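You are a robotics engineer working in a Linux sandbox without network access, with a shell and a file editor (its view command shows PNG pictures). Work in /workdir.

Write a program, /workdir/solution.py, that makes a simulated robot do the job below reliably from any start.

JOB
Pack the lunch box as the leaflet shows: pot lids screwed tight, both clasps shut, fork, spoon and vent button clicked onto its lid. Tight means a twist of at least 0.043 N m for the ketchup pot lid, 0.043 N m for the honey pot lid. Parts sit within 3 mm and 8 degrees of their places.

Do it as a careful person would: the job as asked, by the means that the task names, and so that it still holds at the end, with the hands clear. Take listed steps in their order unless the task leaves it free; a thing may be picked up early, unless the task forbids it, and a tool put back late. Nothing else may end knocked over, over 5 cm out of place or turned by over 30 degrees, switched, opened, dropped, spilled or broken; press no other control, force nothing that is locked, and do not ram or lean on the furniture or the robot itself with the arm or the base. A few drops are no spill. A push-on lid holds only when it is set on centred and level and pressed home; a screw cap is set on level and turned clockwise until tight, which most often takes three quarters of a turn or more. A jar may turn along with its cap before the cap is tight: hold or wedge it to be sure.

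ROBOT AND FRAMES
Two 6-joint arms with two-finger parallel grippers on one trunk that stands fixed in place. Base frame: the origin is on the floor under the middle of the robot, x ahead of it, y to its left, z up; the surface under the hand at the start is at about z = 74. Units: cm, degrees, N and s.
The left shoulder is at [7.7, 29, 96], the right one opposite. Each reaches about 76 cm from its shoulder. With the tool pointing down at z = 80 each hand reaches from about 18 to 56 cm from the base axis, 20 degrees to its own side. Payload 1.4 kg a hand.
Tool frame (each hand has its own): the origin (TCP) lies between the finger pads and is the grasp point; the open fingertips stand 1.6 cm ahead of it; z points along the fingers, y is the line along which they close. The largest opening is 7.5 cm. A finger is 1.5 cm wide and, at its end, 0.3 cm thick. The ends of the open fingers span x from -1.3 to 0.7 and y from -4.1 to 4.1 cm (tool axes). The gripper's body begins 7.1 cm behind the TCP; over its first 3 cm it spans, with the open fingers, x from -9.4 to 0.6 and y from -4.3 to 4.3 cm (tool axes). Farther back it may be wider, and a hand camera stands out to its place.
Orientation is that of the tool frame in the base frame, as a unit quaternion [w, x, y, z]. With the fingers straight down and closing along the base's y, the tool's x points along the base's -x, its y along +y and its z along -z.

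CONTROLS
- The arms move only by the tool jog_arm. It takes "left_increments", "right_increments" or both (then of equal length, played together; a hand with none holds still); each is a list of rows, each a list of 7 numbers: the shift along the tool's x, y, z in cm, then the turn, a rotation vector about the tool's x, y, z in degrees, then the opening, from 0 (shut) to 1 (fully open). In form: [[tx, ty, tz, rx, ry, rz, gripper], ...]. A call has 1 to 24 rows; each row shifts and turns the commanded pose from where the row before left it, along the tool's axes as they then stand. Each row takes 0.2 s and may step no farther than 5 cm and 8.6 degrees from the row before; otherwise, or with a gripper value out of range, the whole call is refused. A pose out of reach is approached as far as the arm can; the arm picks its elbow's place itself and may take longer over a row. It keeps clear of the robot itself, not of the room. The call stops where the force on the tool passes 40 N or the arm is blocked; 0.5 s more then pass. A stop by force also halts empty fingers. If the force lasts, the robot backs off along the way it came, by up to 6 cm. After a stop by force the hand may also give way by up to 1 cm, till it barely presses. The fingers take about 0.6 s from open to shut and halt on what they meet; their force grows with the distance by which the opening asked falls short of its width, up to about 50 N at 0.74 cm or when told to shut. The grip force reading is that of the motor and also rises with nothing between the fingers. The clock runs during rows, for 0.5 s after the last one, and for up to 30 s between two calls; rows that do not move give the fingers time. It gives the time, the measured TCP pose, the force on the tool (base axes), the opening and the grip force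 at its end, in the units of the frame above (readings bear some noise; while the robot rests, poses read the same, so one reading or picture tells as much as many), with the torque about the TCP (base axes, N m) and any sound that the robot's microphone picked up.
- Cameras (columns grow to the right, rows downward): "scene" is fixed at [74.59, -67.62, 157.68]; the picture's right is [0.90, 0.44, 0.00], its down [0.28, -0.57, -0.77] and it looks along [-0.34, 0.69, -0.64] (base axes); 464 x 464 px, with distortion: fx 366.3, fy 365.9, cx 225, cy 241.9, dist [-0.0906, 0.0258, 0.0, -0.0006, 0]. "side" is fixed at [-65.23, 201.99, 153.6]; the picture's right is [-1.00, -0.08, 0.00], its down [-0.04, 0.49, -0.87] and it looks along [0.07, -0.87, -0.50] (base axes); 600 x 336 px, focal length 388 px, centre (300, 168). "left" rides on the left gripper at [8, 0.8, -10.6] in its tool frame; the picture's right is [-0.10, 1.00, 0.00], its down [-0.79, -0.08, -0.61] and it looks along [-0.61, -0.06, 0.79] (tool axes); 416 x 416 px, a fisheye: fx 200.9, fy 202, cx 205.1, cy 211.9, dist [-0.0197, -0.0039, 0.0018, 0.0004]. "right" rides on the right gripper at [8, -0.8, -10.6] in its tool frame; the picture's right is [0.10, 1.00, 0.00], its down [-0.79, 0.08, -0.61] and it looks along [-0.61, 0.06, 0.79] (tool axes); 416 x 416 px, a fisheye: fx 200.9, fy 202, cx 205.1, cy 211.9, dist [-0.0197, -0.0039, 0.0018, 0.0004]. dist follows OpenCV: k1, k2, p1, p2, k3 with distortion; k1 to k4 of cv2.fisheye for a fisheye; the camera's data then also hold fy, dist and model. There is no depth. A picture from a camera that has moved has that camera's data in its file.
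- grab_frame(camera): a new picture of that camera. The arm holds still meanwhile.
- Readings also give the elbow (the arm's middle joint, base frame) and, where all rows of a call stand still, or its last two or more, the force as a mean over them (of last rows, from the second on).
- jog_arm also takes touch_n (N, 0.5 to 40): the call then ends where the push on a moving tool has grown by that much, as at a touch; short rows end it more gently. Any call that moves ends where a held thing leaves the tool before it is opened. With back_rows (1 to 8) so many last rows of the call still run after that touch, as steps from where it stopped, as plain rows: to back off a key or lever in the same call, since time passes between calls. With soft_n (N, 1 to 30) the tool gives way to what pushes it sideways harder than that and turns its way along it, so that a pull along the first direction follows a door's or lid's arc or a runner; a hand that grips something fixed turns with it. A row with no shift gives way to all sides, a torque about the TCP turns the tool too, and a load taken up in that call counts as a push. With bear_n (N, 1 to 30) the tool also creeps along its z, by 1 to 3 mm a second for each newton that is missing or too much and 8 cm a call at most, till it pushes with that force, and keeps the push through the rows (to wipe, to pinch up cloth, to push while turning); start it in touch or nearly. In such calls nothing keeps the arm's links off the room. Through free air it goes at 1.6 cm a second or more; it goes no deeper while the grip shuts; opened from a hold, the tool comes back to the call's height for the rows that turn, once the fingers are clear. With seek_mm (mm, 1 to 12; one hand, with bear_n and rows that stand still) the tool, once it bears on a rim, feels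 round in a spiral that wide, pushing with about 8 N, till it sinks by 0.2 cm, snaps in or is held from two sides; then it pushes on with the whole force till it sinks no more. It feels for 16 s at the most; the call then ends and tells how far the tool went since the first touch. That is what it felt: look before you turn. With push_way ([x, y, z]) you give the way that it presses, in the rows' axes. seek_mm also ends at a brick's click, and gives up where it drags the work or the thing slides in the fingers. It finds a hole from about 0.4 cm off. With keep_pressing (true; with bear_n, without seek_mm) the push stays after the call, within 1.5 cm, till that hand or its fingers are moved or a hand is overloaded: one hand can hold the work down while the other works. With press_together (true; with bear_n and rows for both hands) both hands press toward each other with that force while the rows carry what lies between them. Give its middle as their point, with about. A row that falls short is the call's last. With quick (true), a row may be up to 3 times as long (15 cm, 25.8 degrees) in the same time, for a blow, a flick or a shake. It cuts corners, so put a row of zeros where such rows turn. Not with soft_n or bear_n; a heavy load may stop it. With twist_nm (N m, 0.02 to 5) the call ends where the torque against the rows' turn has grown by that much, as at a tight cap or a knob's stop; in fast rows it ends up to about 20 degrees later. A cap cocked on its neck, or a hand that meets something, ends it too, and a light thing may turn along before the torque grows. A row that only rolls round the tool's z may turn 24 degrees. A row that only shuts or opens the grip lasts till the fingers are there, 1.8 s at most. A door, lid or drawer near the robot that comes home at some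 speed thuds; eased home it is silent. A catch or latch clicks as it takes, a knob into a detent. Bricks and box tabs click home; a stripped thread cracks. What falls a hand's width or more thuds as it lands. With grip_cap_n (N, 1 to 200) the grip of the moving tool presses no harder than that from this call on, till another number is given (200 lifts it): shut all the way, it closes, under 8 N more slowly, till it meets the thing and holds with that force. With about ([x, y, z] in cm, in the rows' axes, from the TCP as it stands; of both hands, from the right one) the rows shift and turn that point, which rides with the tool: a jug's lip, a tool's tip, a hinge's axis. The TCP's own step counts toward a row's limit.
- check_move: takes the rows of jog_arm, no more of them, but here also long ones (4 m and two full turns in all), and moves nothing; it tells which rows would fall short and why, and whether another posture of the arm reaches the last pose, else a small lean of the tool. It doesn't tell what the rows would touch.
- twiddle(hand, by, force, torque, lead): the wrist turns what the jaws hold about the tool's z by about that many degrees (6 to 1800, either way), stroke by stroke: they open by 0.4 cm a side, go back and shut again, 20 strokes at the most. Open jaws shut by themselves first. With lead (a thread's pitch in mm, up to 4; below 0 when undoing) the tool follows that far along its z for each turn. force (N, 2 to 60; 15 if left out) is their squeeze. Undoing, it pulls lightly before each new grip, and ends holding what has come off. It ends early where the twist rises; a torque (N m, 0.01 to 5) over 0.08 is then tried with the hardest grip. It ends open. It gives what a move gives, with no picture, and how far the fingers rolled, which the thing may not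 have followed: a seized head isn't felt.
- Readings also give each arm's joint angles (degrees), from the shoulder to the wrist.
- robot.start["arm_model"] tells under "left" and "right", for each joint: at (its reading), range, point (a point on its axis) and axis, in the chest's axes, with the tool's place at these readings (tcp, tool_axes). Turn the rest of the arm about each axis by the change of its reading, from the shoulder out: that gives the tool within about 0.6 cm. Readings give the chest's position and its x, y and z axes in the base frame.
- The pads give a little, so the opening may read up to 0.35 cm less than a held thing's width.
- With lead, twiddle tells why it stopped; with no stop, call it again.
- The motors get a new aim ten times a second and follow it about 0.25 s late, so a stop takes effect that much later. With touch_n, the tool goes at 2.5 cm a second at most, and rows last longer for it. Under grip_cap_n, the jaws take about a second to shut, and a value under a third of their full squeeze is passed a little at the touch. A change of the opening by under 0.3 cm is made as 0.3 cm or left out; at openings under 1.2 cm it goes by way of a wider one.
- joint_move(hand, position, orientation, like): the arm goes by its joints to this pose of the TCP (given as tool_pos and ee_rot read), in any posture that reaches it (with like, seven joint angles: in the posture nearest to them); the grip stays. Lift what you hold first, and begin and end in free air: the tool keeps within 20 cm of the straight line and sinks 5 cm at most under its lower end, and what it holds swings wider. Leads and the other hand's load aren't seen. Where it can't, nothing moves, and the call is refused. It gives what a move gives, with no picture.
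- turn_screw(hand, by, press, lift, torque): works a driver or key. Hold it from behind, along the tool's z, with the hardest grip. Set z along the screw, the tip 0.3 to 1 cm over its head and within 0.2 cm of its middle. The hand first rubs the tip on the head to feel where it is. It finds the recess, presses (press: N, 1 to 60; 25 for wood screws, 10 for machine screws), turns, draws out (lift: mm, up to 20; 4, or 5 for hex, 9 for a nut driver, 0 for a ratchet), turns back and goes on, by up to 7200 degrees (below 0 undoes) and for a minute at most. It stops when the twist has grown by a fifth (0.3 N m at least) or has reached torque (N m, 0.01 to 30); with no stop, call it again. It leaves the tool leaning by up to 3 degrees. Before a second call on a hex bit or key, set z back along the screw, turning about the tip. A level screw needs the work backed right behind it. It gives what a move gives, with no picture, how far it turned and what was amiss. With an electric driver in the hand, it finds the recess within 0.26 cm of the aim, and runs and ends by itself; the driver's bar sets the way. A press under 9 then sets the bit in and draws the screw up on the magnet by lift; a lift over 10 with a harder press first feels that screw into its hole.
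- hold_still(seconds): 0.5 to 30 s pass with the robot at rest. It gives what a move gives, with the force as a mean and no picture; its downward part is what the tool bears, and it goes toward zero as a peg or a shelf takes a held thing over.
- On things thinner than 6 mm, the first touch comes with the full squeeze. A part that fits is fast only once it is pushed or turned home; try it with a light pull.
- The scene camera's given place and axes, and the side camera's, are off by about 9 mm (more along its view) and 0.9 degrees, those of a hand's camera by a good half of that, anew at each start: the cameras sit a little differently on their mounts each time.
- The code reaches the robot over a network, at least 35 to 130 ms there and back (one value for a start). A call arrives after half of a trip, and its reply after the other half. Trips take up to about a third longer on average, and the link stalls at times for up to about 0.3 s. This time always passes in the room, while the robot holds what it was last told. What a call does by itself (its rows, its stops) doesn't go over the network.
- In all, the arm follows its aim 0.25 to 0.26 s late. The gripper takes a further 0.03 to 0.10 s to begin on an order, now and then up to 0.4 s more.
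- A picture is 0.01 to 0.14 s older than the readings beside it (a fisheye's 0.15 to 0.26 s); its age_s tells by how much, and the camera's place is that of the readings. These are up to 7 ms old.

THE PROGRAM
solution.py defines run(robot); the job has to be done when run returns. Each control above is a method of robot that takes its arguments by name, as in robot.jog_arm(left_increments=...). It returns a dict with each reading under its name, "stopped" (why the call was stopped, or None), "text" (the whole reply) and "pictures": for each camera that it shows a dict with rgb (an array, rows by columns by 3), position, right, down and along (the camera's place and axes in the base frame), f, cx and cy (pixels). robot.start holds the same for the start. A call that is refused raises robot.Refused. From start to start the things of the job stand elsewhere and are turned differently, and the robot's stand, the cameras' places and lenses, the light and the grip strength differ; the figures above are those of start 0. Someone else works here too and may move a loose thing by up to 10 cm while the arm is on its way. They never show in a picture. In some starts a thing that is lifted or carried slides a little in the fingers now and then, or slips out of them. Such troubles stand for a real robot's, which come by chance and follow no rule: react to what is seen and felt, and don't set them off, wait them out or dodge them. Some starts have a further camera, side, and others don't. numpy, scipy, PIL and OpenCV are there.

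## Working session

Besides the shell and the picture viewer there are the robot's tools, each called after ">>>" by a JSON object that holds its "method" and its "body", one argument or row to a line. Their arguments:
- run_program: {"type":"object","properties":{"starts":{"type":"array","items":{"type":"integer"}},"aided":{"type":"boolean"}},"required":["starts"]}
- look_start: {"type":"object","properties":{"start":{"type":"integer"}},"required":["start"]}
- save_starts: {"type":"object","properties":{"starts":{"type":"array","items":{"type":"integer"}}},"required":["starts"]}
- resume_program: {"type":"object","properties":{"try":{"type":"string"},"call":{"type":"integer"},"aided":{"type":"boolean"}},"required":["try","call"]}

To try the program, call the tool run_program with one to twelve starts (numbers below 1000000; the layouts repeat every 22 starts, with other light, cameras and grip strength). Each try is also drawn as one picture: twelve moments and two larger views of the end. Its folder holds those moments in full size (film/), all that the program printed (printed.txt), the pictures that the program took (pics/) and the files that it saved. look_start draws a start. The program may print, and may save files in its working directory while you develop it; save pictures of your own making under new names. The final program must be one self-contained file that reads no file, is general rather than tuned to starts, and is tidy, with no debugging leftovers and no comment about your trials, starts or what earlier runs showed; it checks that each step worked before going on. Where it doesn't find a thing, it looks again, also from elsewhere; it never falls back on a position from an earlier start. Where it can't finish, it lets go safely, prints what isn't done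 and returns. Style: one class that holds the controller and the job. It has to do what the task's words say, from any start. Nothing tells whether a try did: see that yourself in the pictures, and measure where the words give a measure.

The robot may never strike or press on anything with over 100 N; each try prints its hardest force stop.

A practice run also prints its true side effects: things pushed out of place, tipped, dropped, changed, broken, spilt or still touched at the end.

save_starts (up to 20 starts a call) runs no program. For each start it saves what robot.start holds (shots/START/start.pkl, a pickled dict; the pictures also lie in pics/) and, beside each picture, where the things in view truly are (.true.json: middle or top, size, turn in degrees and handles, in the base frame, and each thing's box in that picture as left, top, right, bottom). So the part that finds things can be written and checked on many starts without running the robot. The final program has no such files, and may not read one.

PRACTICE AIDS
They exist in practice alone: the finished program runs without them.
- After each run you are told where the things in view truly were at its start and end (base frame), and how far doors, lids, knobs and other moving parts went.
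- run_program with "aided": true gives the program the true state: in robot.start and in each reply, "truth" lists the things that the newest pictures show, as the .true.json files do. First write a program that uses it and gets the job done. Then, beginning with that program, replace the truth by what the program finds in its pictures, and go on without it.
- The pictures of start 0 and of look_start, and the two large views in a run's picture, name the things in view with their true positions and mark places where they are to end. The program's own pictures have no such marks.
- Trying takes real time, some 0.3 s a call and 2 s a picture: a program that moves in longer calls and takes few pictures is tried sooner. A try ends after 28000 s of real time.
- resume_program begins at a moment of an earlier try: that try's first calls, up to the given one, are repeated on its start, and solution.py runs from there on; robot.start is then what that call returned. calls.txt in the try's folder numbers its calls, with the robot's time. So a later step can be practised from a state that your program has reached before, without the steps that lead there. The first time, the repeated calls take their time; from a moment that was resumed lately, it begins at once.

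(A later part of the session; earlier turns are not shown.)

View /workdir/v/a.png

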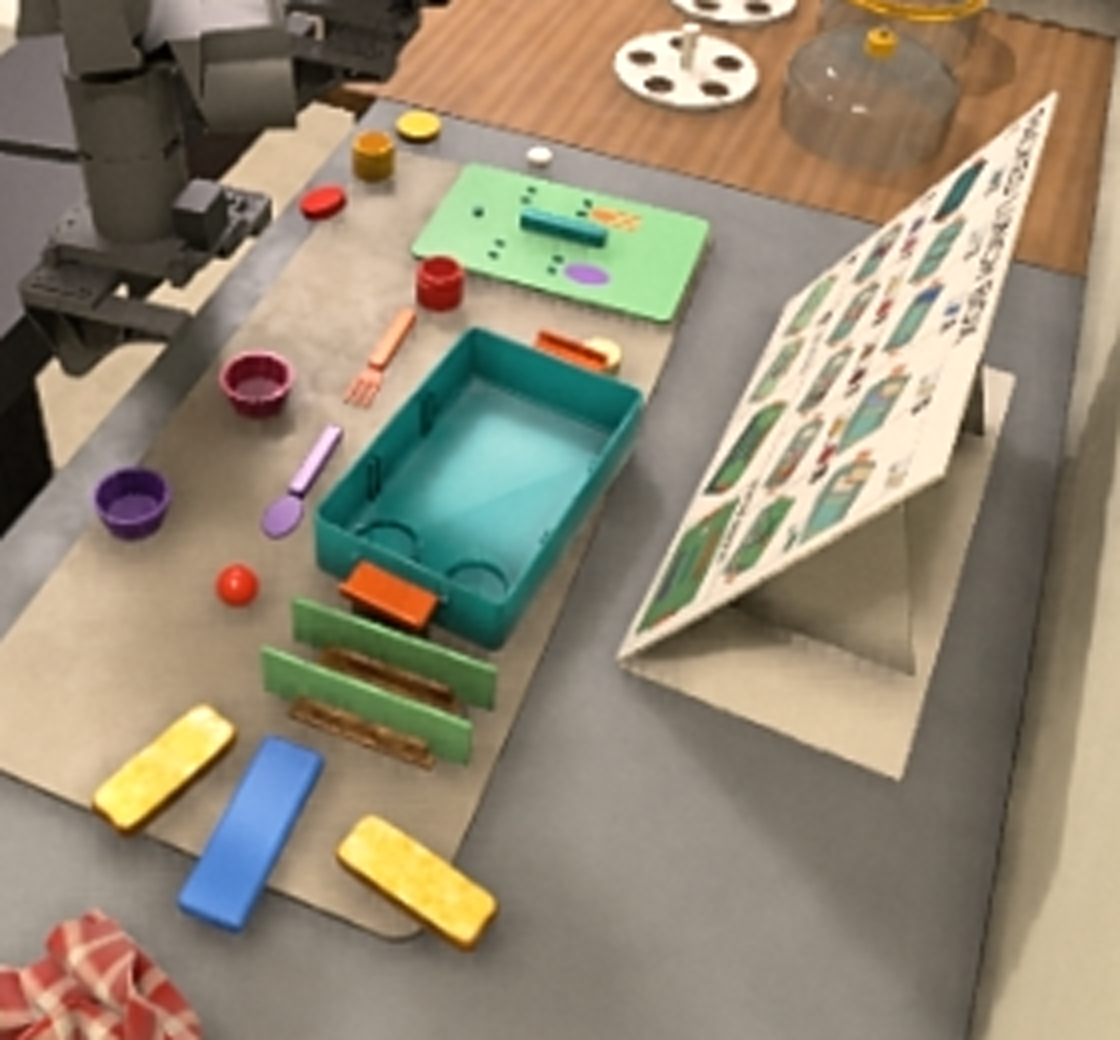

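View /workdir/v/b.png

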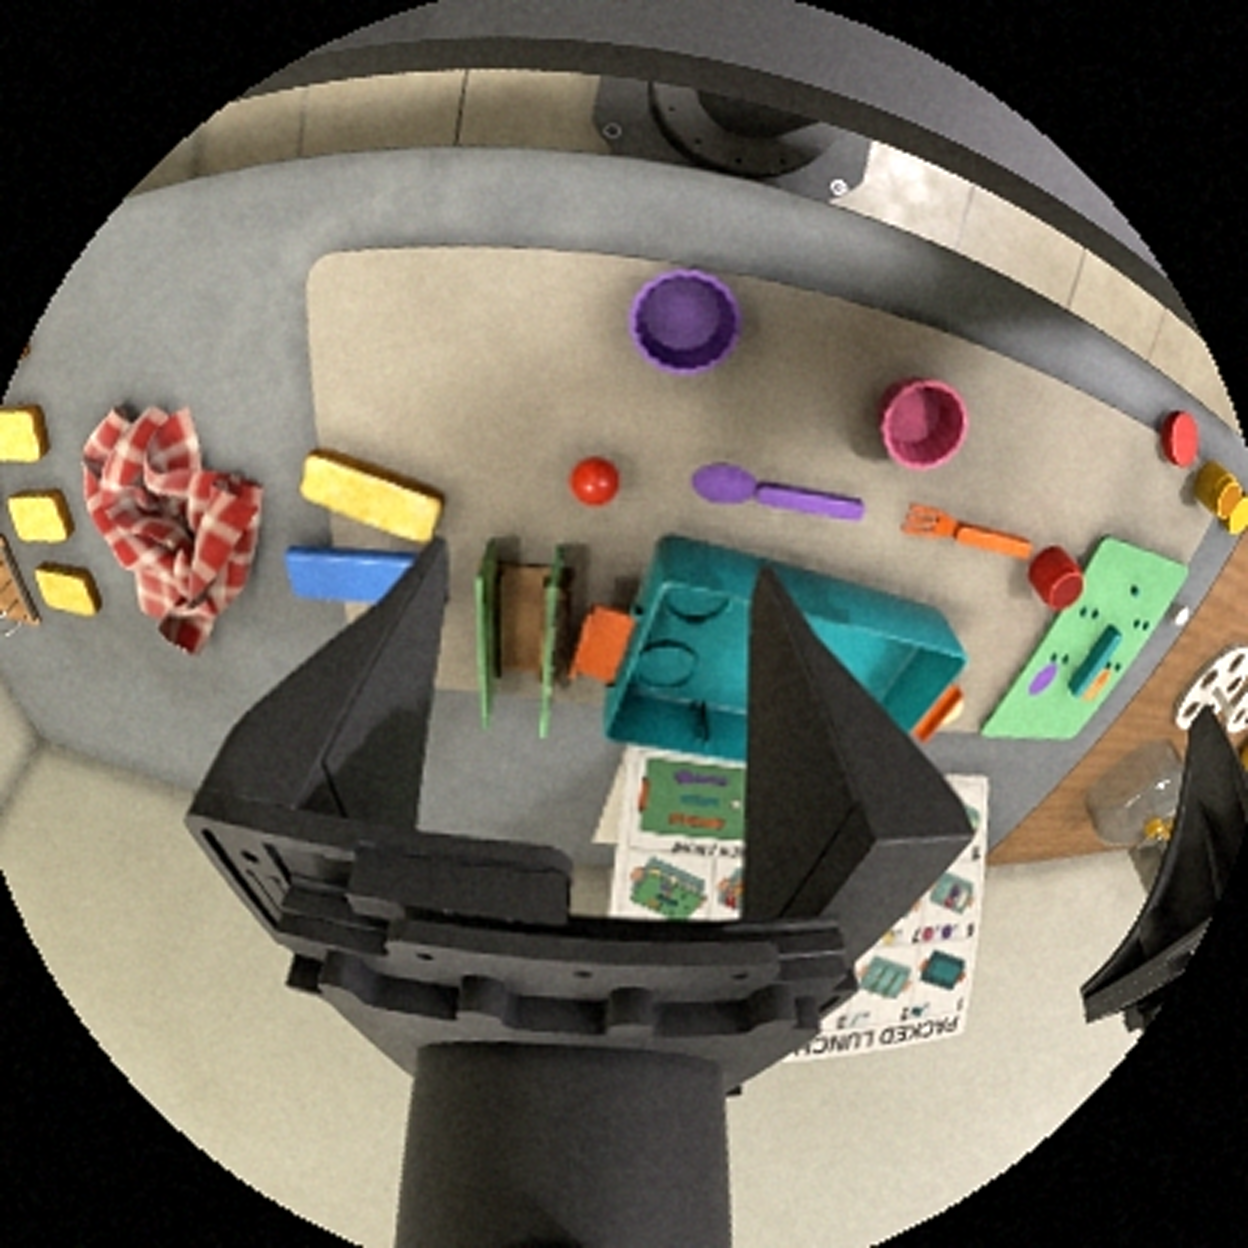

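View /workdir/v/c.png

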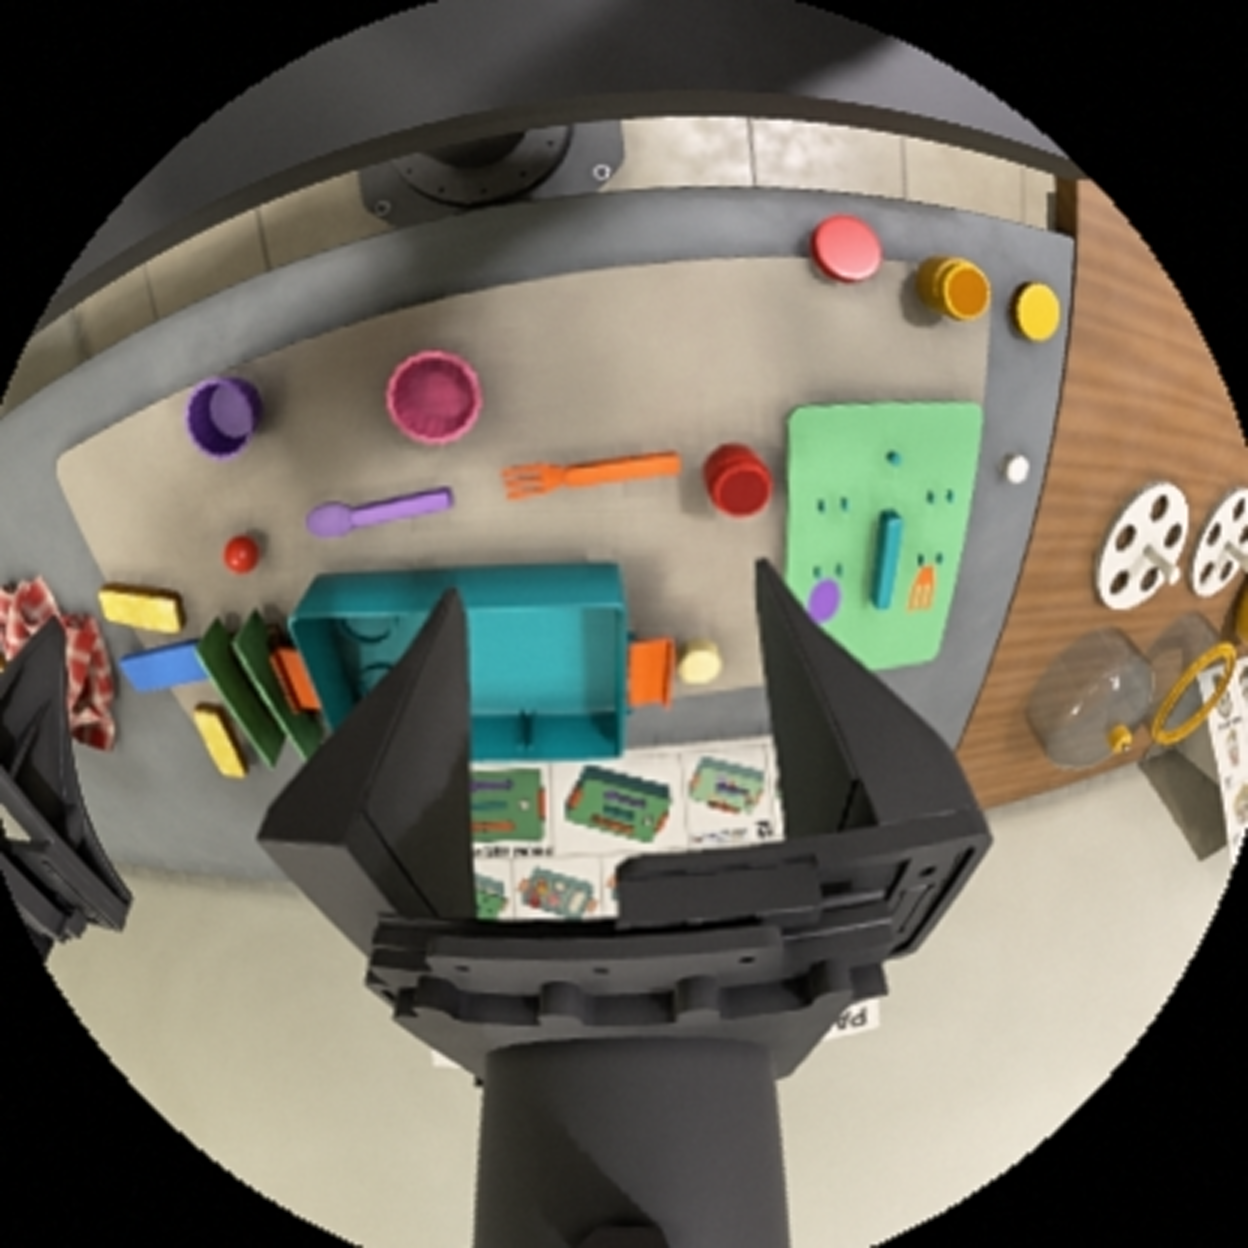

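View /workdir/v/d.png

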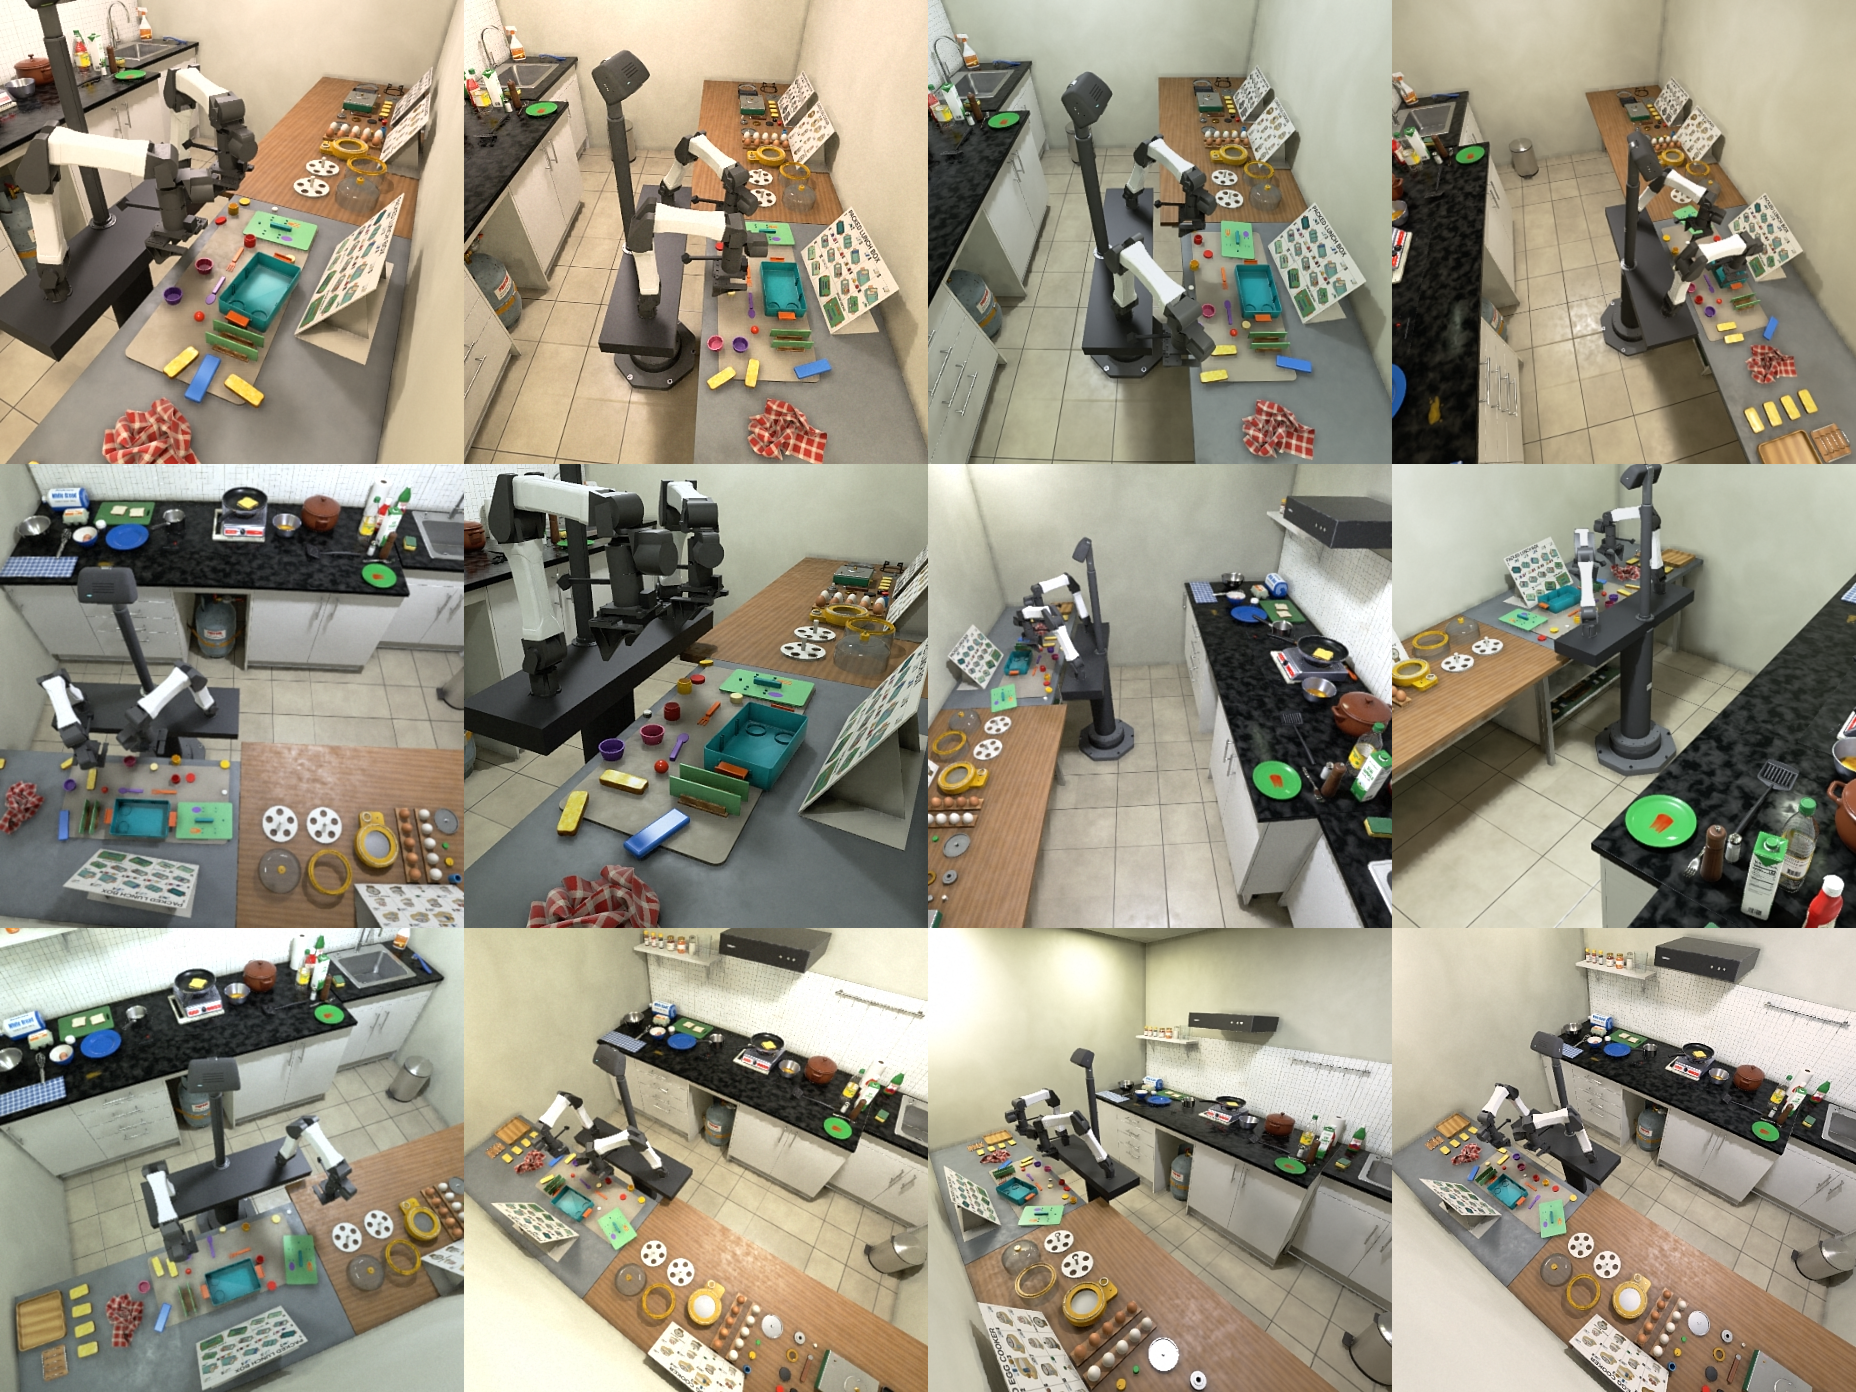

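```bash
cd /workdir; cat > lay.py <<'E'
import json,glob,pickle,sys
import numpy as np
for s in map(int,sys.argv[1:]):
    th={}
    for f in glob.glob(f'shots/{s}/pics/*.true.json'):
        for t in json.load(open(f))['things']:
            th[(t['name'],tuple(t.get('centre',t.get('top',[]))))]=t
    st=pickle.load(open(f'shots/{s}/start.pkl','rb'))
    print('==',s,st['left_tool_pos'],st['right_tool_pos'],st['chest position'],list(st['pictures']))
    for k in sorted(th):
        t=th[k]
        print('  ',t['name'],t['centre'],t['size'],t['yaw'],t['tilt'],t['foot_top_z'],{a:b for a,b in t.items() if a not in('name','centre','size','yaw','tilt','foot_top_z','box')} or '')
E
python3 lay.py 0 1 2 3 4 5 6 7 8 9
```

```text
== 0 [30.63, 13.0, 100.3] [30.64, -14.04, 97.73] [0.01, -0.01, 96.01] ['scene', 'right', 'left', 'side']
   cherry tomato [38.7, -13.9, 76.2] [3.0, 3.0, 2.8] -88.0 0 [74.8, 77.6] 
   divider [51.0, -15.3, 77.5] [0.4, 14.2, 4.5] -88.0 0 [75.3, 79.8] 
   divider [51.2, -19.7, 77.5] [0.4, 14.2, 4.5] -88.0 0 [75.3, 79.8] 
   egg bread finger [41.5, -28.1, 75.6] [3.5, 9.7, 1.6] 163.0 0 [74.8, 76.4] 
   egg bread finger [58.5, -28.2, 75.6] [3.5, 9.7, 1.6] -102.0 0 [74.8, 76.4] 
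   honey pot [25.4, 36.5, 76.5] [4.1, 4.1, 3.4] 170.0 0 [74.8, 78.2] 
   honey pot lid [26.3, 45.4, 74.6] [4.3, 4.3, 1.2] 23.0 0 [74.0, 75.2] 
   ice pack [48.3, -29.3, 75.5] [4.2, 12.5, 1.4] -177.0 0 [74.8, 76.2] 
   ketchup pot [38.5, 21.8, 76.5] [4.1, 4.1, 3.4] 92.0 0 [74.8, 78.2] 
   ketchup pot lid [23.6, 29.4, 75.2] [4.3, 4.3, 1.2] -61.0 18 [73.7, 76.7] 
   lunch box [50.6, 1.6, 77.6] [23.5, 15.0, 5.6] -96.0 0 [74.8, 80.4] 
   lunch box lid [45.6, 33.3, 76.2] [23.7, 15.2, 2.8] 2.0 0 [74.8, 77.6] 
   lunch fork [37.5, 12.6, 75.3] [11.4, 2.1, 1.1] -88.0 0 [74.8, 75.9] 
   pink snack cup [30.5, 4.2, 76.1] [5.6, 5.6, 2.6] -113.0 0 [74.8, 77.4] 
   purple snack cup [28.2, -10.7, 76.1] [5.6, 5.6, 2.6] 140.0 0 [74.8, 77.4] 
   round cheese [53.8, 19.1, 75.8] [3.4, 3.4, 2.0] -90.0 0 [74.8, 76.8] 
== 1 [27.4, 0.62, 97.54] [27.89, -27.79, 100.38] [0.01, 0.0, 96.0] ['scene', 'right', 'left', 'side']
   cherry tomato [44.1, -28.4, 76.2] [3.0, 3.0, 2.8] -88.0 0 [74.8, 77.6] 
   divider [56.4, -29.9, 77.5] [0.4, 14.2, 4.5] -88.0 0 [75.3, 79.8] 
   divider [56.5, -34.3, 77.5] [0.4, 14.2, 4.5] -88.0 0 [75.3, 79.8] 
   egg bread finger [32.4, -47.2, 75.5] [3.5, 9.7, 1.6] 125.0 9 [73.9, 77.1] 
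   egg bread finger [42.4, -44.8, 75.6] [3.5, 9.7, 1.6] -12.0 0 [74.8, 76.4] 
   honey pot [35.0, 5.3, 76.5] [4.1, 4.1, 3.4] -88.0 0 [74.8, 78.2] 
   honey pot lid [30.1, 19.9, 75.4] [4.3, 4.3, 1.2] 0.0 0 [74.8, 76.0] 
   ice pack [63.1, -41.8, 75.5] [4.2, 12.5, 1.4] -71.0 0 [74.8, 76.2] 
   ketchup pot [31.6, -1.3, 76.5] [4.1, 4.1, 3.4] -97.0 0 [74.8, 78.2] 
   ketchup pot lid [31.2, 13.7, 75.4] [4.3, 4.3, 1.2] 167.0 0 [74.8, 76.0] 
   lunch box [55.4, -9.6, 77.6] [23.5, 15.0, 5.6] -88.0 0 [74.8, 80.4] 
   lunch box lid [52.8, 24.6, 76.1] [23.7, 15.2, 2.8] 4.0 3 [74.1, 78.1] 
   lunch fork [43.0, -2.0, 75.3] [11.4, 2.1, 1.1] -88.0 0 [74.8, 75.9] 
   pink snack cup [30.3, -35.1, 75.9] [5.6, 5.6, 2.6] -157.0 18 [73.6, 78.3] 
   purple snack cup [38.6, -35.1, 76.1] [5.6, 5.6, 2.6] 89.0 0 [74.8, 77.4] 
   round cheese [35.6, -11.8, 75.8] [3.4, 3.4, 2.0] -177.0 0 [74.8, 76.8] 
== 2 [27.24, 2.8, 97.48] [19.92, -52.2, 100.44] [-0.01, -0.01, 95.98] ['scene', 'right', 'left', 'side']
   cherry tomato [47.4, -32.9, 76.2] [3.0, 3.0, 2.8] -90.0 0 [74.8, 77.6] 
   divider [59.7, -39.2, 77.5] [0.4, 14.2, 4.5] -90.0 0 [75.3, 79.8] 
   divider [59.7, -34.8, 77.5] [0.4, 14.2, 4.5] -90.0 0 [75.3, 79.8] 
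   egg bread finger [38.1, -49.5, 75.6] [3.5, 9.7, 1.6] -82.0 0 [74.8, 76.4] 
   egg bread finger [42.7, -39.8, 75.6] [3.5, 9.7, 1.6] -87.0 0 [74.8, 76.4] 
   honey pot [34.7, 0.1, 76.5] [4.1, 4.1, 3.4] -83.0 0 [74.8, 78.2] 
   honey pot lid [36.0, 23.8, 75.0] [4.3, 4.3, 1.2] -149.0 13 [73.9, 76.2] 
   ice pack [67.8, -45.4, 75.5] [4.2, 12.5, 1.4] 77.0 0 [74.8, 76.2] 
   ketchup pot [37.6, 15.7, 76.5] [4.1, 4.1, 3.4] 65.0 0 [74.8, 78.2] 
   ketchup pot lid [41.7, 7.4, 75.4] [4.3, 4.3, 1.2] 59.0 0 [74.8, 76.0] 
   lunch box [59.4, -14.5, 77.6] [23.5, 15.0, 5.6] -90.0 0 [74.8, 80.4] 
   lunch box lid [56.6, 16.8, 76.2] [23.7, 15.2, 2.8] 83.0 0 [74.8, 77.6] 
   lunch fork [47.2, -6.4, 75.3] [11.4, 2.1, 1.1] -90.0 0 [74.8, 75.9] 
   pink snack cup [38.4, -23.5, 76.1] [5.6, 5.6, 2.6] 117.0 0 [74.8, 77.4] 
   purple snack cup [33.4, -31.4, 75.9] [5.6, 5.6, 2.6] -177.0 17 [73.8, 78.0] 
   round cheese [52.7, -29.6, 75.8] [3.4, 3.4, 2.0] -98.0 0 [74.8, 76.8] 
== 3 [27.31, 1.83, 97.49] [29.42, -26.13, 102.06] [0.03, -0.0, 96.0] ['scene', 'right', 'left', 'side']
   cherry tomato [36.7, -27.5, 76.2] [3.0, 3.0, 2.8] -90.0 0 [74.8, 77.6] 
   divider [49.0, -33.7, 77.5] [0.4, 14.2, 4.5] -90.0 0 [75.3, 79.8] 
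   divider [49.0, -29.3, 77.5] [0.4, 14.2, 4.5] -90.0 0 [75.3, 79.8] 
   egg bread finger [34.4, -40.9, 75.6] [3.5, 9.7, 1.6] -95.0 0 [74.8, 76.4] 
   egg bread finger [35.4, -47.2, 75.3] [3.5, 9.7, 1.6] -95.0 14 [74.0, 76.6] 
   honey pot [25.7, 8.2, 76.5] [4.1, 4.1, 3.4] 161.0 0 [74.8, 78.2] 
   honey pot lid [24.4, 19.1, 75.4] [4.3, 4.3, 1.2] -51.0 0 [74.8, 76.0] 
   ice pack [55.9, -47.4, 75.2] [4.2, 12.5, 1.4] 128.0 15 [74.0, 76.4] 
   ketchup pot [26.6, -24.2, 76.5] [4.1, 4.1, 3.4] 91.0 0 [74.8, 78.2] 
   ketchup pot lid [54.2, 11.2, 75.4] [4.3, 4.3, 1.2] -70.0 0 [74.8, 76.0] 
   lunch box [48.5, -9.0, 77.6] [23.5, 15.0, 5.6] -90.0 0 [74.8, 80.4] 
   lunch box lid [45.6, 29.4, 76.1] [23.7, 15.2, 2.8] -76.0 3 [73.9, 78.3] 
   lunch fork [36.3, -1.0, 75.3] [11.4, 2.1, 1.1] -90.0 0 [74.8, 75.9] 
   pink snack cup [24.9, -16.5, 76.1] [5.6, 5.6, 2.6] -144.0 0 [74.8, 77.4] 
   purple snack cup [29.3, -31.8, 76.1] [5.6, 5.6, 2.6] -139.0 0 [74.8, 77.4] 
   round cheese [22.5, -2.5, 75.5] [3.4, 3.4, 2.0] -86.0 23 [73.8, 77.1] 
== 4 [25.76, 9.45, 101.07] [30.59, -13.25, 97.48] [-0.0, -0.0, 96.0] ['scene', 'right', 'left', 'side']
   cherry tomato [42.1, -15.1, 76.2] [3.0, 3.0, 2.8] -89.0 0 [74.8, 77.6] 
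   divider [54.5, -21.1, 77.5] [0.4, 14.2, 4.5] -89.0 0 [75.3, 79.8] 
   divider [54.5, -16.7, 77.5] [0.4, 14.2, 4.5] -89.0 0 [75.3, 79.8] 
   egg bread finger [29.8, -34.1, 75.4] [3.5, 9.7, 1.6] -142.0 20 [73.9, 76.8] 
   egg bread finger [37.6, -22.2, 75.6] [3.5, 9.7, 1.6] -86.0 0 [74.8, 76.4] 
   honey pot [26.5, 15.3, 76.1] [4.1, 4.1, 3.4] -35.0 13 [73.8, 78.4] 
   honey pot lid [27.2, 37.8, 75.1] [4.3, 4.3, 1.2] 3.0 15 [73.9, 76.3] 
   ice pack [58.4, -30.2, 75.5] [4.2, 12.5, 1.4] 101.0 0 [74.8, 76.2] 
   ketchup pot [35.5, 16.1, 76.5] [4.1, 4.1, 3.4] -75.0 0 [74.8, 78.2] 
   ketchup pot lid [34.3, 22.6, 75.4] [4.3, 4.3, 1.2] 161.0 0 [74.8, 76.0] 
   lunch box [53.7, 3.6, 77.6] [23.5, 15.0, 5.6] -89.0 0 [74.8, 80.4] 
   lunch box lid [52.7, 30.3, 76.2] [23.7, 15.2, 2.8] -88.0 0 [74.8, 77.6] 
   lunch fork [41.3, 11.4, 75.3] [11.4, 2.1, 1.1] -89.0 0 [74.8, 75.9] 
   pink snack cup [28.3, -6.1, 76.0] [5.6, 5.6, 2.6] 71.0 21 [73.5, 78.5] 
   purple snack cup [41.1, -31.2, 76.1] [5.6, 5.6, 2.6] -176.0 0 [74.8, 77.4] 
   round cheese [30.2, 5.5, 75.8] [3.4, 3.4, 2.0] -7.0 0 [74.8, 76.8] 
== 5 [27.23, -0.94, 97.69] [27.39, -31.91, 101.06] [0.01, 0.01, 96.01] ['scene', 'right', 'left', 'side']
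   cherry tomato [36.7, -32.5, 76.2] [3.0, 3.0, 2.8] -90.0 0 [74.8, 77.6] 
   divider [49.0, -38.7, 77.5] [0.4, 14.2, 4.5] -90.0 0 [75.3, 79.8] 
   divider [49.0, -34.3, 77.5] [0.4, 14.2, 4.5] -90.0 0 [75.3, 79.8] 
   egg bread finger [28.6, -51.2, 75.5] [3.5, 9.7, 1.6] -161.0 9 [73.9, 77.1] 
   egg bread finger [32.0, -39.5, 75.6] [3.5, 9.7, 1.6] -87.0 0 [74.8, 76.4] 
   honey pot [24.8, 3.0, 76.5] [4.1, 4.1, 3.4] 144.0 0 [74.8, 78.2] 
   honey pot lid [22.6, 23.2, 75.0] [4.3, 4.3, 1.2] -172.0 12 [73.8, 76.2] 
   ice pack [44.8, -48.9, 75.5] [4.2, 12.5, 1.4] 162.0 0 [74.8, 76.2] 
   ketchup pot [28.2, -11.1, 76.5] [4.1, 4.1, 3.4] -169.0 0 [74.8, 78.2] 
   ketchup pot lid [25.3, 10.6, 75.4] [4.3, 4.3, 1.2] 135.0 0 [74.8, 76.0] 
   lunch box [52.4, -17.1, 77.6] [23.5, 15.0, 5.6] 85.0 0 [74.8, 80.4] 
   lunch box lid [45.0, 14.5, 76.2] [23.7, 15.2, 2.8] 0.0 0 [74.8, 77.6] 
   lunch fork [36.3, -6.0, 75.3] [11.4, 2.1, 1.1] -90.0 0 [74.8, 75.9] 
   pink snack cup [29.0, -22.5, 76.1] [5.6, 5.6, 2.6] -90.0 0 [74.8, 77.4] 
   purple snack cup [24.2, -31.8, 76.1] [5.6, 5.6, 2.6] -73.0 0 [74.8, 77.4] 
   round cheese [39.8, 3.5, 75.8] [3.4, 3.4, 2.0] -15.0 0 [74.8, 76.8] 
== 6 [31.68, 10.2, 97.5] [29.8, -14.75, 101.15] [0.01, -0.0, 95.99] ['scene', 'right', 'left', 'side']
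   cherry tomato [43.1, -22.7, 76.2] [3.0, 3.0, 2.8] -89.0 0 [74.8, 77.6] 
   divider [55.4, -24.2, 77.5] [0.4, 14.2, 4.5] -89.0 0 [75.3, 79.8] 
   divider [55.5, -28.6, 77.5] [0.4, 14.2, 4.5] -89.0 0 [75.3, 79.8] 
   egg bread finger [38.5, -29.8, 75.6] [3.5, 9.7, 1.6] -86.0 0 [74.8, 76.4] 
   egg bread finger [38.9, -40.2, 75.6] [3.5, 9.7, 1.6] -90.0 0 [74.8, 76.4] 
   honey pot [31.5, 13.9, 76.5] [4.1, 4.1, 3.4] -88.0 0 [74.8, 78.2] 
   honey pot lid [28.3, 26.6, 75.2] [4.3, 4.3, 1.2] -177.0 18 [74.0, 76.5] 
   ice pack [58.8, -40.1, 75.5] [4.2, 12.5, 1.4] -105.0 0 [74.8, 76.2] 
   ketchup pot [36.5, 3.4, 76.5] [4.1, 4.1, 3.4] -143.0 0 [74.8, 78.2] 
   ketchup pot lid [30.8, 19.8, 75.4] [4.3, 4.3, 1.2] 179.0 0 [74.8, 76.0] 
   lunch box [54.5, -3.9, 77.6] [23.5, 15.0, 5.6] -89.0 0 [74.8, 80.4] 
   lunch box lid [55.9, 32.7, 76.0] [23.7, 15.2, 2.8] 108.0 3 [73.9, 78.1] 
   lunch fork [42.2, 3.8, 75.3] [11.4, 2.1, 1.1] -89.0 0 [74.8, 75.9] 
   pink snack cup [30.4, -11.3, 76.1] [5.6, 5.6, 2.6] -154.0 0 [74.8, 77.4] 
   purple snack cup [35.4, -21.6, 76.1] [5.6, 5.6, 2.6] -89.0 0 [74.8, 77.4] 
   round cheese [27.4, -24.7, 75.0] [3.4, 3.4, 2.0] 15.0 0 [74.0, 76.0] 
== 7 [27.19, 2.78, 97.57] [33.21, -29.39, 97.49] [0.01, 0.02, 96.01] ['scene', 'right', 'left', 'side']
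   cherry tomato [41.8, -27.7, 76.2] [3.0, 3.0, 2.8] -90.0 0 [74.8, 77.6] 
   divider [54.1, -33.8, 77.5] [0.4, 14.2, 4.5] -90.0 0 [75.3, 79.8] 
   divider [54.1, -29.4, 77.5] [0.4, 14.2, 4.5] -90.0 0 [75.3, 79.8] 
   egg bread finger [33.8, -36.4, 75.6] [3.5, 9.7, 1.6] 80.0 0 [74.8, 76.4] 
   egg bread finger [34.6, -46.4, 75.5] [3.5, 9.7, 1.6] -67.0 13 [73.9, 77.1] 
   honey pot [33.3, 6.3, 76.5] [4.1, 4.1, 3.4] -90.0 0 [74.8, 78.2] 
   honey pot lid [36.3, 21.5, 75.4] [4.3, 4.3, 1.2] 30.0 0 [74.8, 76.0] 
   ice pack [57.9, -40.8, 75.5] [4.2, 12.5, 1.4] -69.0 0 [74.8, 76.2] 
   ketchup pot [25.8, 25.9, 75.7] [4.1, 4.1, 3.4] -45.0 0 [74.0, 77.4] 
   ketchup pot lid [36.8, 30.3, 74.6] [4.3, 4.3, 1.2] -177.0 0 [74.0, 75.2] 
   lunch box [55.0, -6.3, 77.6] [23.5, 15.0, 5.6] 84.0 0 [74.8, 80.4] 
   lunch box lid [58.4, 21.4, 76.1] [23.7, 15.2, 2.8] -2.0 3 [74.1, 78.1] 
   lunch fork [41.2, -1.2, 75.3] [11.4, 2.1, 1.1] -90.0 0 [74.8, 75.9] 
   pink snack cup [30.7, -18.0, 76.1] [5.6, 5.6, 2.6] 105.0 0 [74.8, 77.4] 
   purple snack cup [34.1, -26.5, 76.1] [5.6, 5.6, 2.6] -90.0 0 [74.8, 77.4] 
   round cheese [33.9, -9.2, 75.8] [3.4, 3.4, 2.0] -90.0 0 [74.8, 76.8] 
== 8 [30.62, 38.19, 97.23] [31.77, -30.59, 97.35] [-0.01, -0.01, 96.01] ['scene', 'right', 'left', 'side']
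   cherry tomato [41.2, -33.0, 76.2] [3.0, 3.0, 2.8] -90.0 0 [74.8, 77.6] 
   divider [53.5, -39.3, 77.5] [0.4, 14.2, 4.5] -90.0 0 [75.3, 79.8] 
   divider [53.5, -34.9, 77.5] [0.4, 14.2, 4.5] -90.0 0 [75.3, 79.8] 
   egg bread finger [34.0, -46.6, 75.6] [3.5, 9.7, 1.6] 97.0 0 [74.8, 76.4] 
   egg bread finger [36.4, -40.0, 75.6] [3.5, 9.7, 1.6] -87.0 0 [74.8, 76.4] 
   honey pot [30.1, 1.0, 76.5] [4.1, 4.1, 3.4] -170.0 0 [74.8, 78.2] 
   honey pot lid [31.2, 17.3, 75.4] [4.3, 4.3, 1.2] 104.0 0 [74.8, 76.0] 
   ice pack [57.2, -50.3, 75.5] [4.2, 12.5, 1.4] -126.0 0 [74.8, 76.2] 
   ketchup pot [47.7, 1.5, 76.5] [4.1, 4.1, 3.4] 179.0 0 [74.8, 78.2] 
   ketchup pot lid [60.8, 2.3, 75.4] [4.3, 4.3, 1.2] -103.0 0 [74.8, 76.0] 
   lunch box [53.1, -14.6, 77.6] [23.5, 15.0, 5.6] -90.0 0 [74.8, 80.4] 
   lunch box lid [54.1, 20.3, 76.0] [23.7, 15.2, 2.8] -20.0 2 [74.2, 77.8] 
   lunch fork [40.9, -6.5, 75.3] [11.4, 2.1, 1.1] -90.0 0 [74.8, 75.9] 
   pink snack cup [41.2, -55.2, 75.3] [5.6, 5.6, 2.6] -177.0 0 [74.0, 76.6] 
   purple snack cup [33.5, -31.8, 76.1] [5.6, 5.6, 2.6] -90.0 0 [74.8, 77.4] 
   round cheese [27.4, -10.4, 75.5] [3.4, 3.4, 2.0] 10.0 28 [73.7, 77.3] 
== 9 [26.83, 5.67, 97.53] [30.94, -28.75, 97.5] [-0.01, 0.01, 96.0] ['scene', 'right', 'left', 'side']
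   cherry tomato [37.1, -26.6, 76.2] [3.0, 3.0, 2.8] -90.0 0 [74.8, 77.6] 
   divider [49.3, -32.8, 77.5] [0.4, 14.2, 4.5] -90.0 0 [75.3, 79.8] 
   divider [49.4, -28.4, 77.5] [0.4, 14.2, 4.5] -90.0 0 [75.3, 79.8] 
   egg bread finger [27.7, -39.3, 75.6] [3.5, 9.7, 1.6] 89.0 0 [74.8, 76.4] 
   egg bread finger [49.2, -39.9, 75.6] [3.5, 9.7, 1.6] 66.0 0 [74.8, 76.4] 
   honey pot [22.0, 13.9, 76.1] [4.1, 4.1, 3.4] -74.0 13 [73.8, 78.3] 
   honey pot lid [24.7, 25.2, 75.4] [4.3, 4.3, 1.2] -30.0 0 [74.8, 76.0] 
   ice pack [34.2, -48.5, 74.7] [4.2, 12.5, 1.4] -91.0 0 [74.0, 75.4] 
   ketchup pot [26.3, -2.3, 76.5] [4.1, 4.1, 3.4] -9.0 0 [74.8, 78.2] 
   ketchup pot lid [29.8, 13.6, 75.4] [4.3, 4.3, 1.2] -92.0 0 [74.8, 76.0] 
   lunch box [52.1, -9.6, 77.6] [23.5, 15.0, 5.6] 93.0 0 [74.8, 80.4] 
   lunch box lid [48.0, 24.4, 76.2] [23.7, 15.2, 2.8] 72.0 0 [74.8, 77.6] 
   lunch fork [36.7, -0.1, 75.3] [11.4, 2.1, 1.1] -90.0 0 [74.8, 75.9] 
   pink snack cup [26.2, -15.3, 76.1] [5.6, 5.6, 2.6] 138.0 0 [74.8, 77.4] 
   purple snack cup [28.2, -32.1, 76.1] [5.6, 5.6, 2.6] 91.0 0 [74.8, 77.4] 
   round cheese [32.4, -5.4, 75.8] [3.4, 3.4, 2.0] 91.0 0 [74.8, 76.8] 
```

>>> {"method": "look_start", "body": {
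  "start": 1
}}

```text
clock: 0.0
left_tool_pos: [27.4, 0.62, 97.54]
left_ee_rot: [0.005, 0.003, 1.0, -0.001]
left_wrist_force: [1.0, -0.1, 0.6]
left_torque: [0.01, -0.02, 0.01]
left_width: 7.5
left_grasp_force: 0.1
left_joint angles: [48.9, 26.5, 0.0, 72.8, 80.3, 90.3, 48.6]
left_elbow: [15.09, 19.6, 119.61]
right_tool_pos: [27.89, -27.79, 100.38]
right_ee_rot: [0.001, -0.001, 1.0, 0.003]
right_wrist_force: [-0.4, -0.4, 0.2]
right_torque: [0.02, -0.02, 0.03]
right_width: 7.5
right_grasp_force: 0.1
right_joint angles: [4.6, -1.8, 0.0, 101.0, 80.7, 89.6, 4.5]
right_elbow: [7.21, -29.9, 122.39]
chest position: [0.01, 0.0, 96.0]
chest axes: [[1.0, 0.0, 0.0], [0.0, 1.0, 0.0], [0.0, 0.0, 1.0]]
pictures: runs/002_start1/pics/000_scene.png, runs/002_start1/pics/000_right.png, runs/002_start1/pics/000_left.png, runs/002_start1/pics/000_side.png
```

View /workdir/runs/002_start1/pics/000_scene.png

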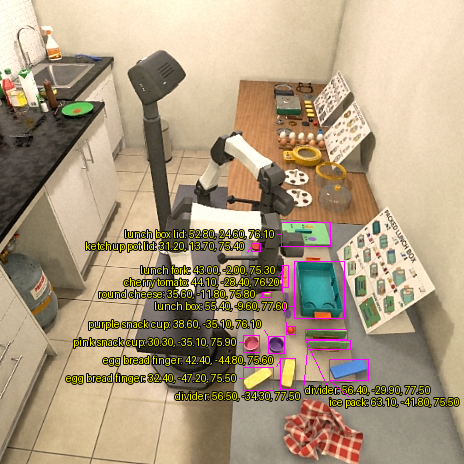

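>>> {"method": "save_starts", "body": {
  "starts": [20,21,22,23,24,25,44,45]
}}

```text
shots/20: start.pkl, pics/000_scene.true.json, pics/000_right.true.json, pics/000_left.true.json, pics/000_side.true.json
shots/21: start.pkl, pics/000_scene.true.json, pics/000_right.true.json, pics/000_left.true.json, pics/000_side.true.json
shots/22: start.pkl, pics/000_scene.true.json, pics/000_right.true.json, pics/000_left.true.json, pics/000_side.true.json
shots/23: start.pkl, pics/000_scene.true.json, pics/000_right.true.json, pics/000_left.true.json, pics/000_side.true.json
shots/24: start.pkl, pics/000_scene.true.json, pics/000_right.true.json, pics/000_left.true.json, pics/000_side.true.json
shots/25: start.pkl, pics/000_scene.true.json, pics/000_right.true.json, pics/000_left.true.json, pics/000_side.true.json
shots/44: start.pkl, pics/000_scene.true.json, pics/000_right.true.json, pics/000_left.true.json, pics/000_side.true.json
shots/45: start.pkl, pics/000_scene.true.json, pics/000_right.true.json, pics/000_left.true.json, pics/000_side.true.json
```

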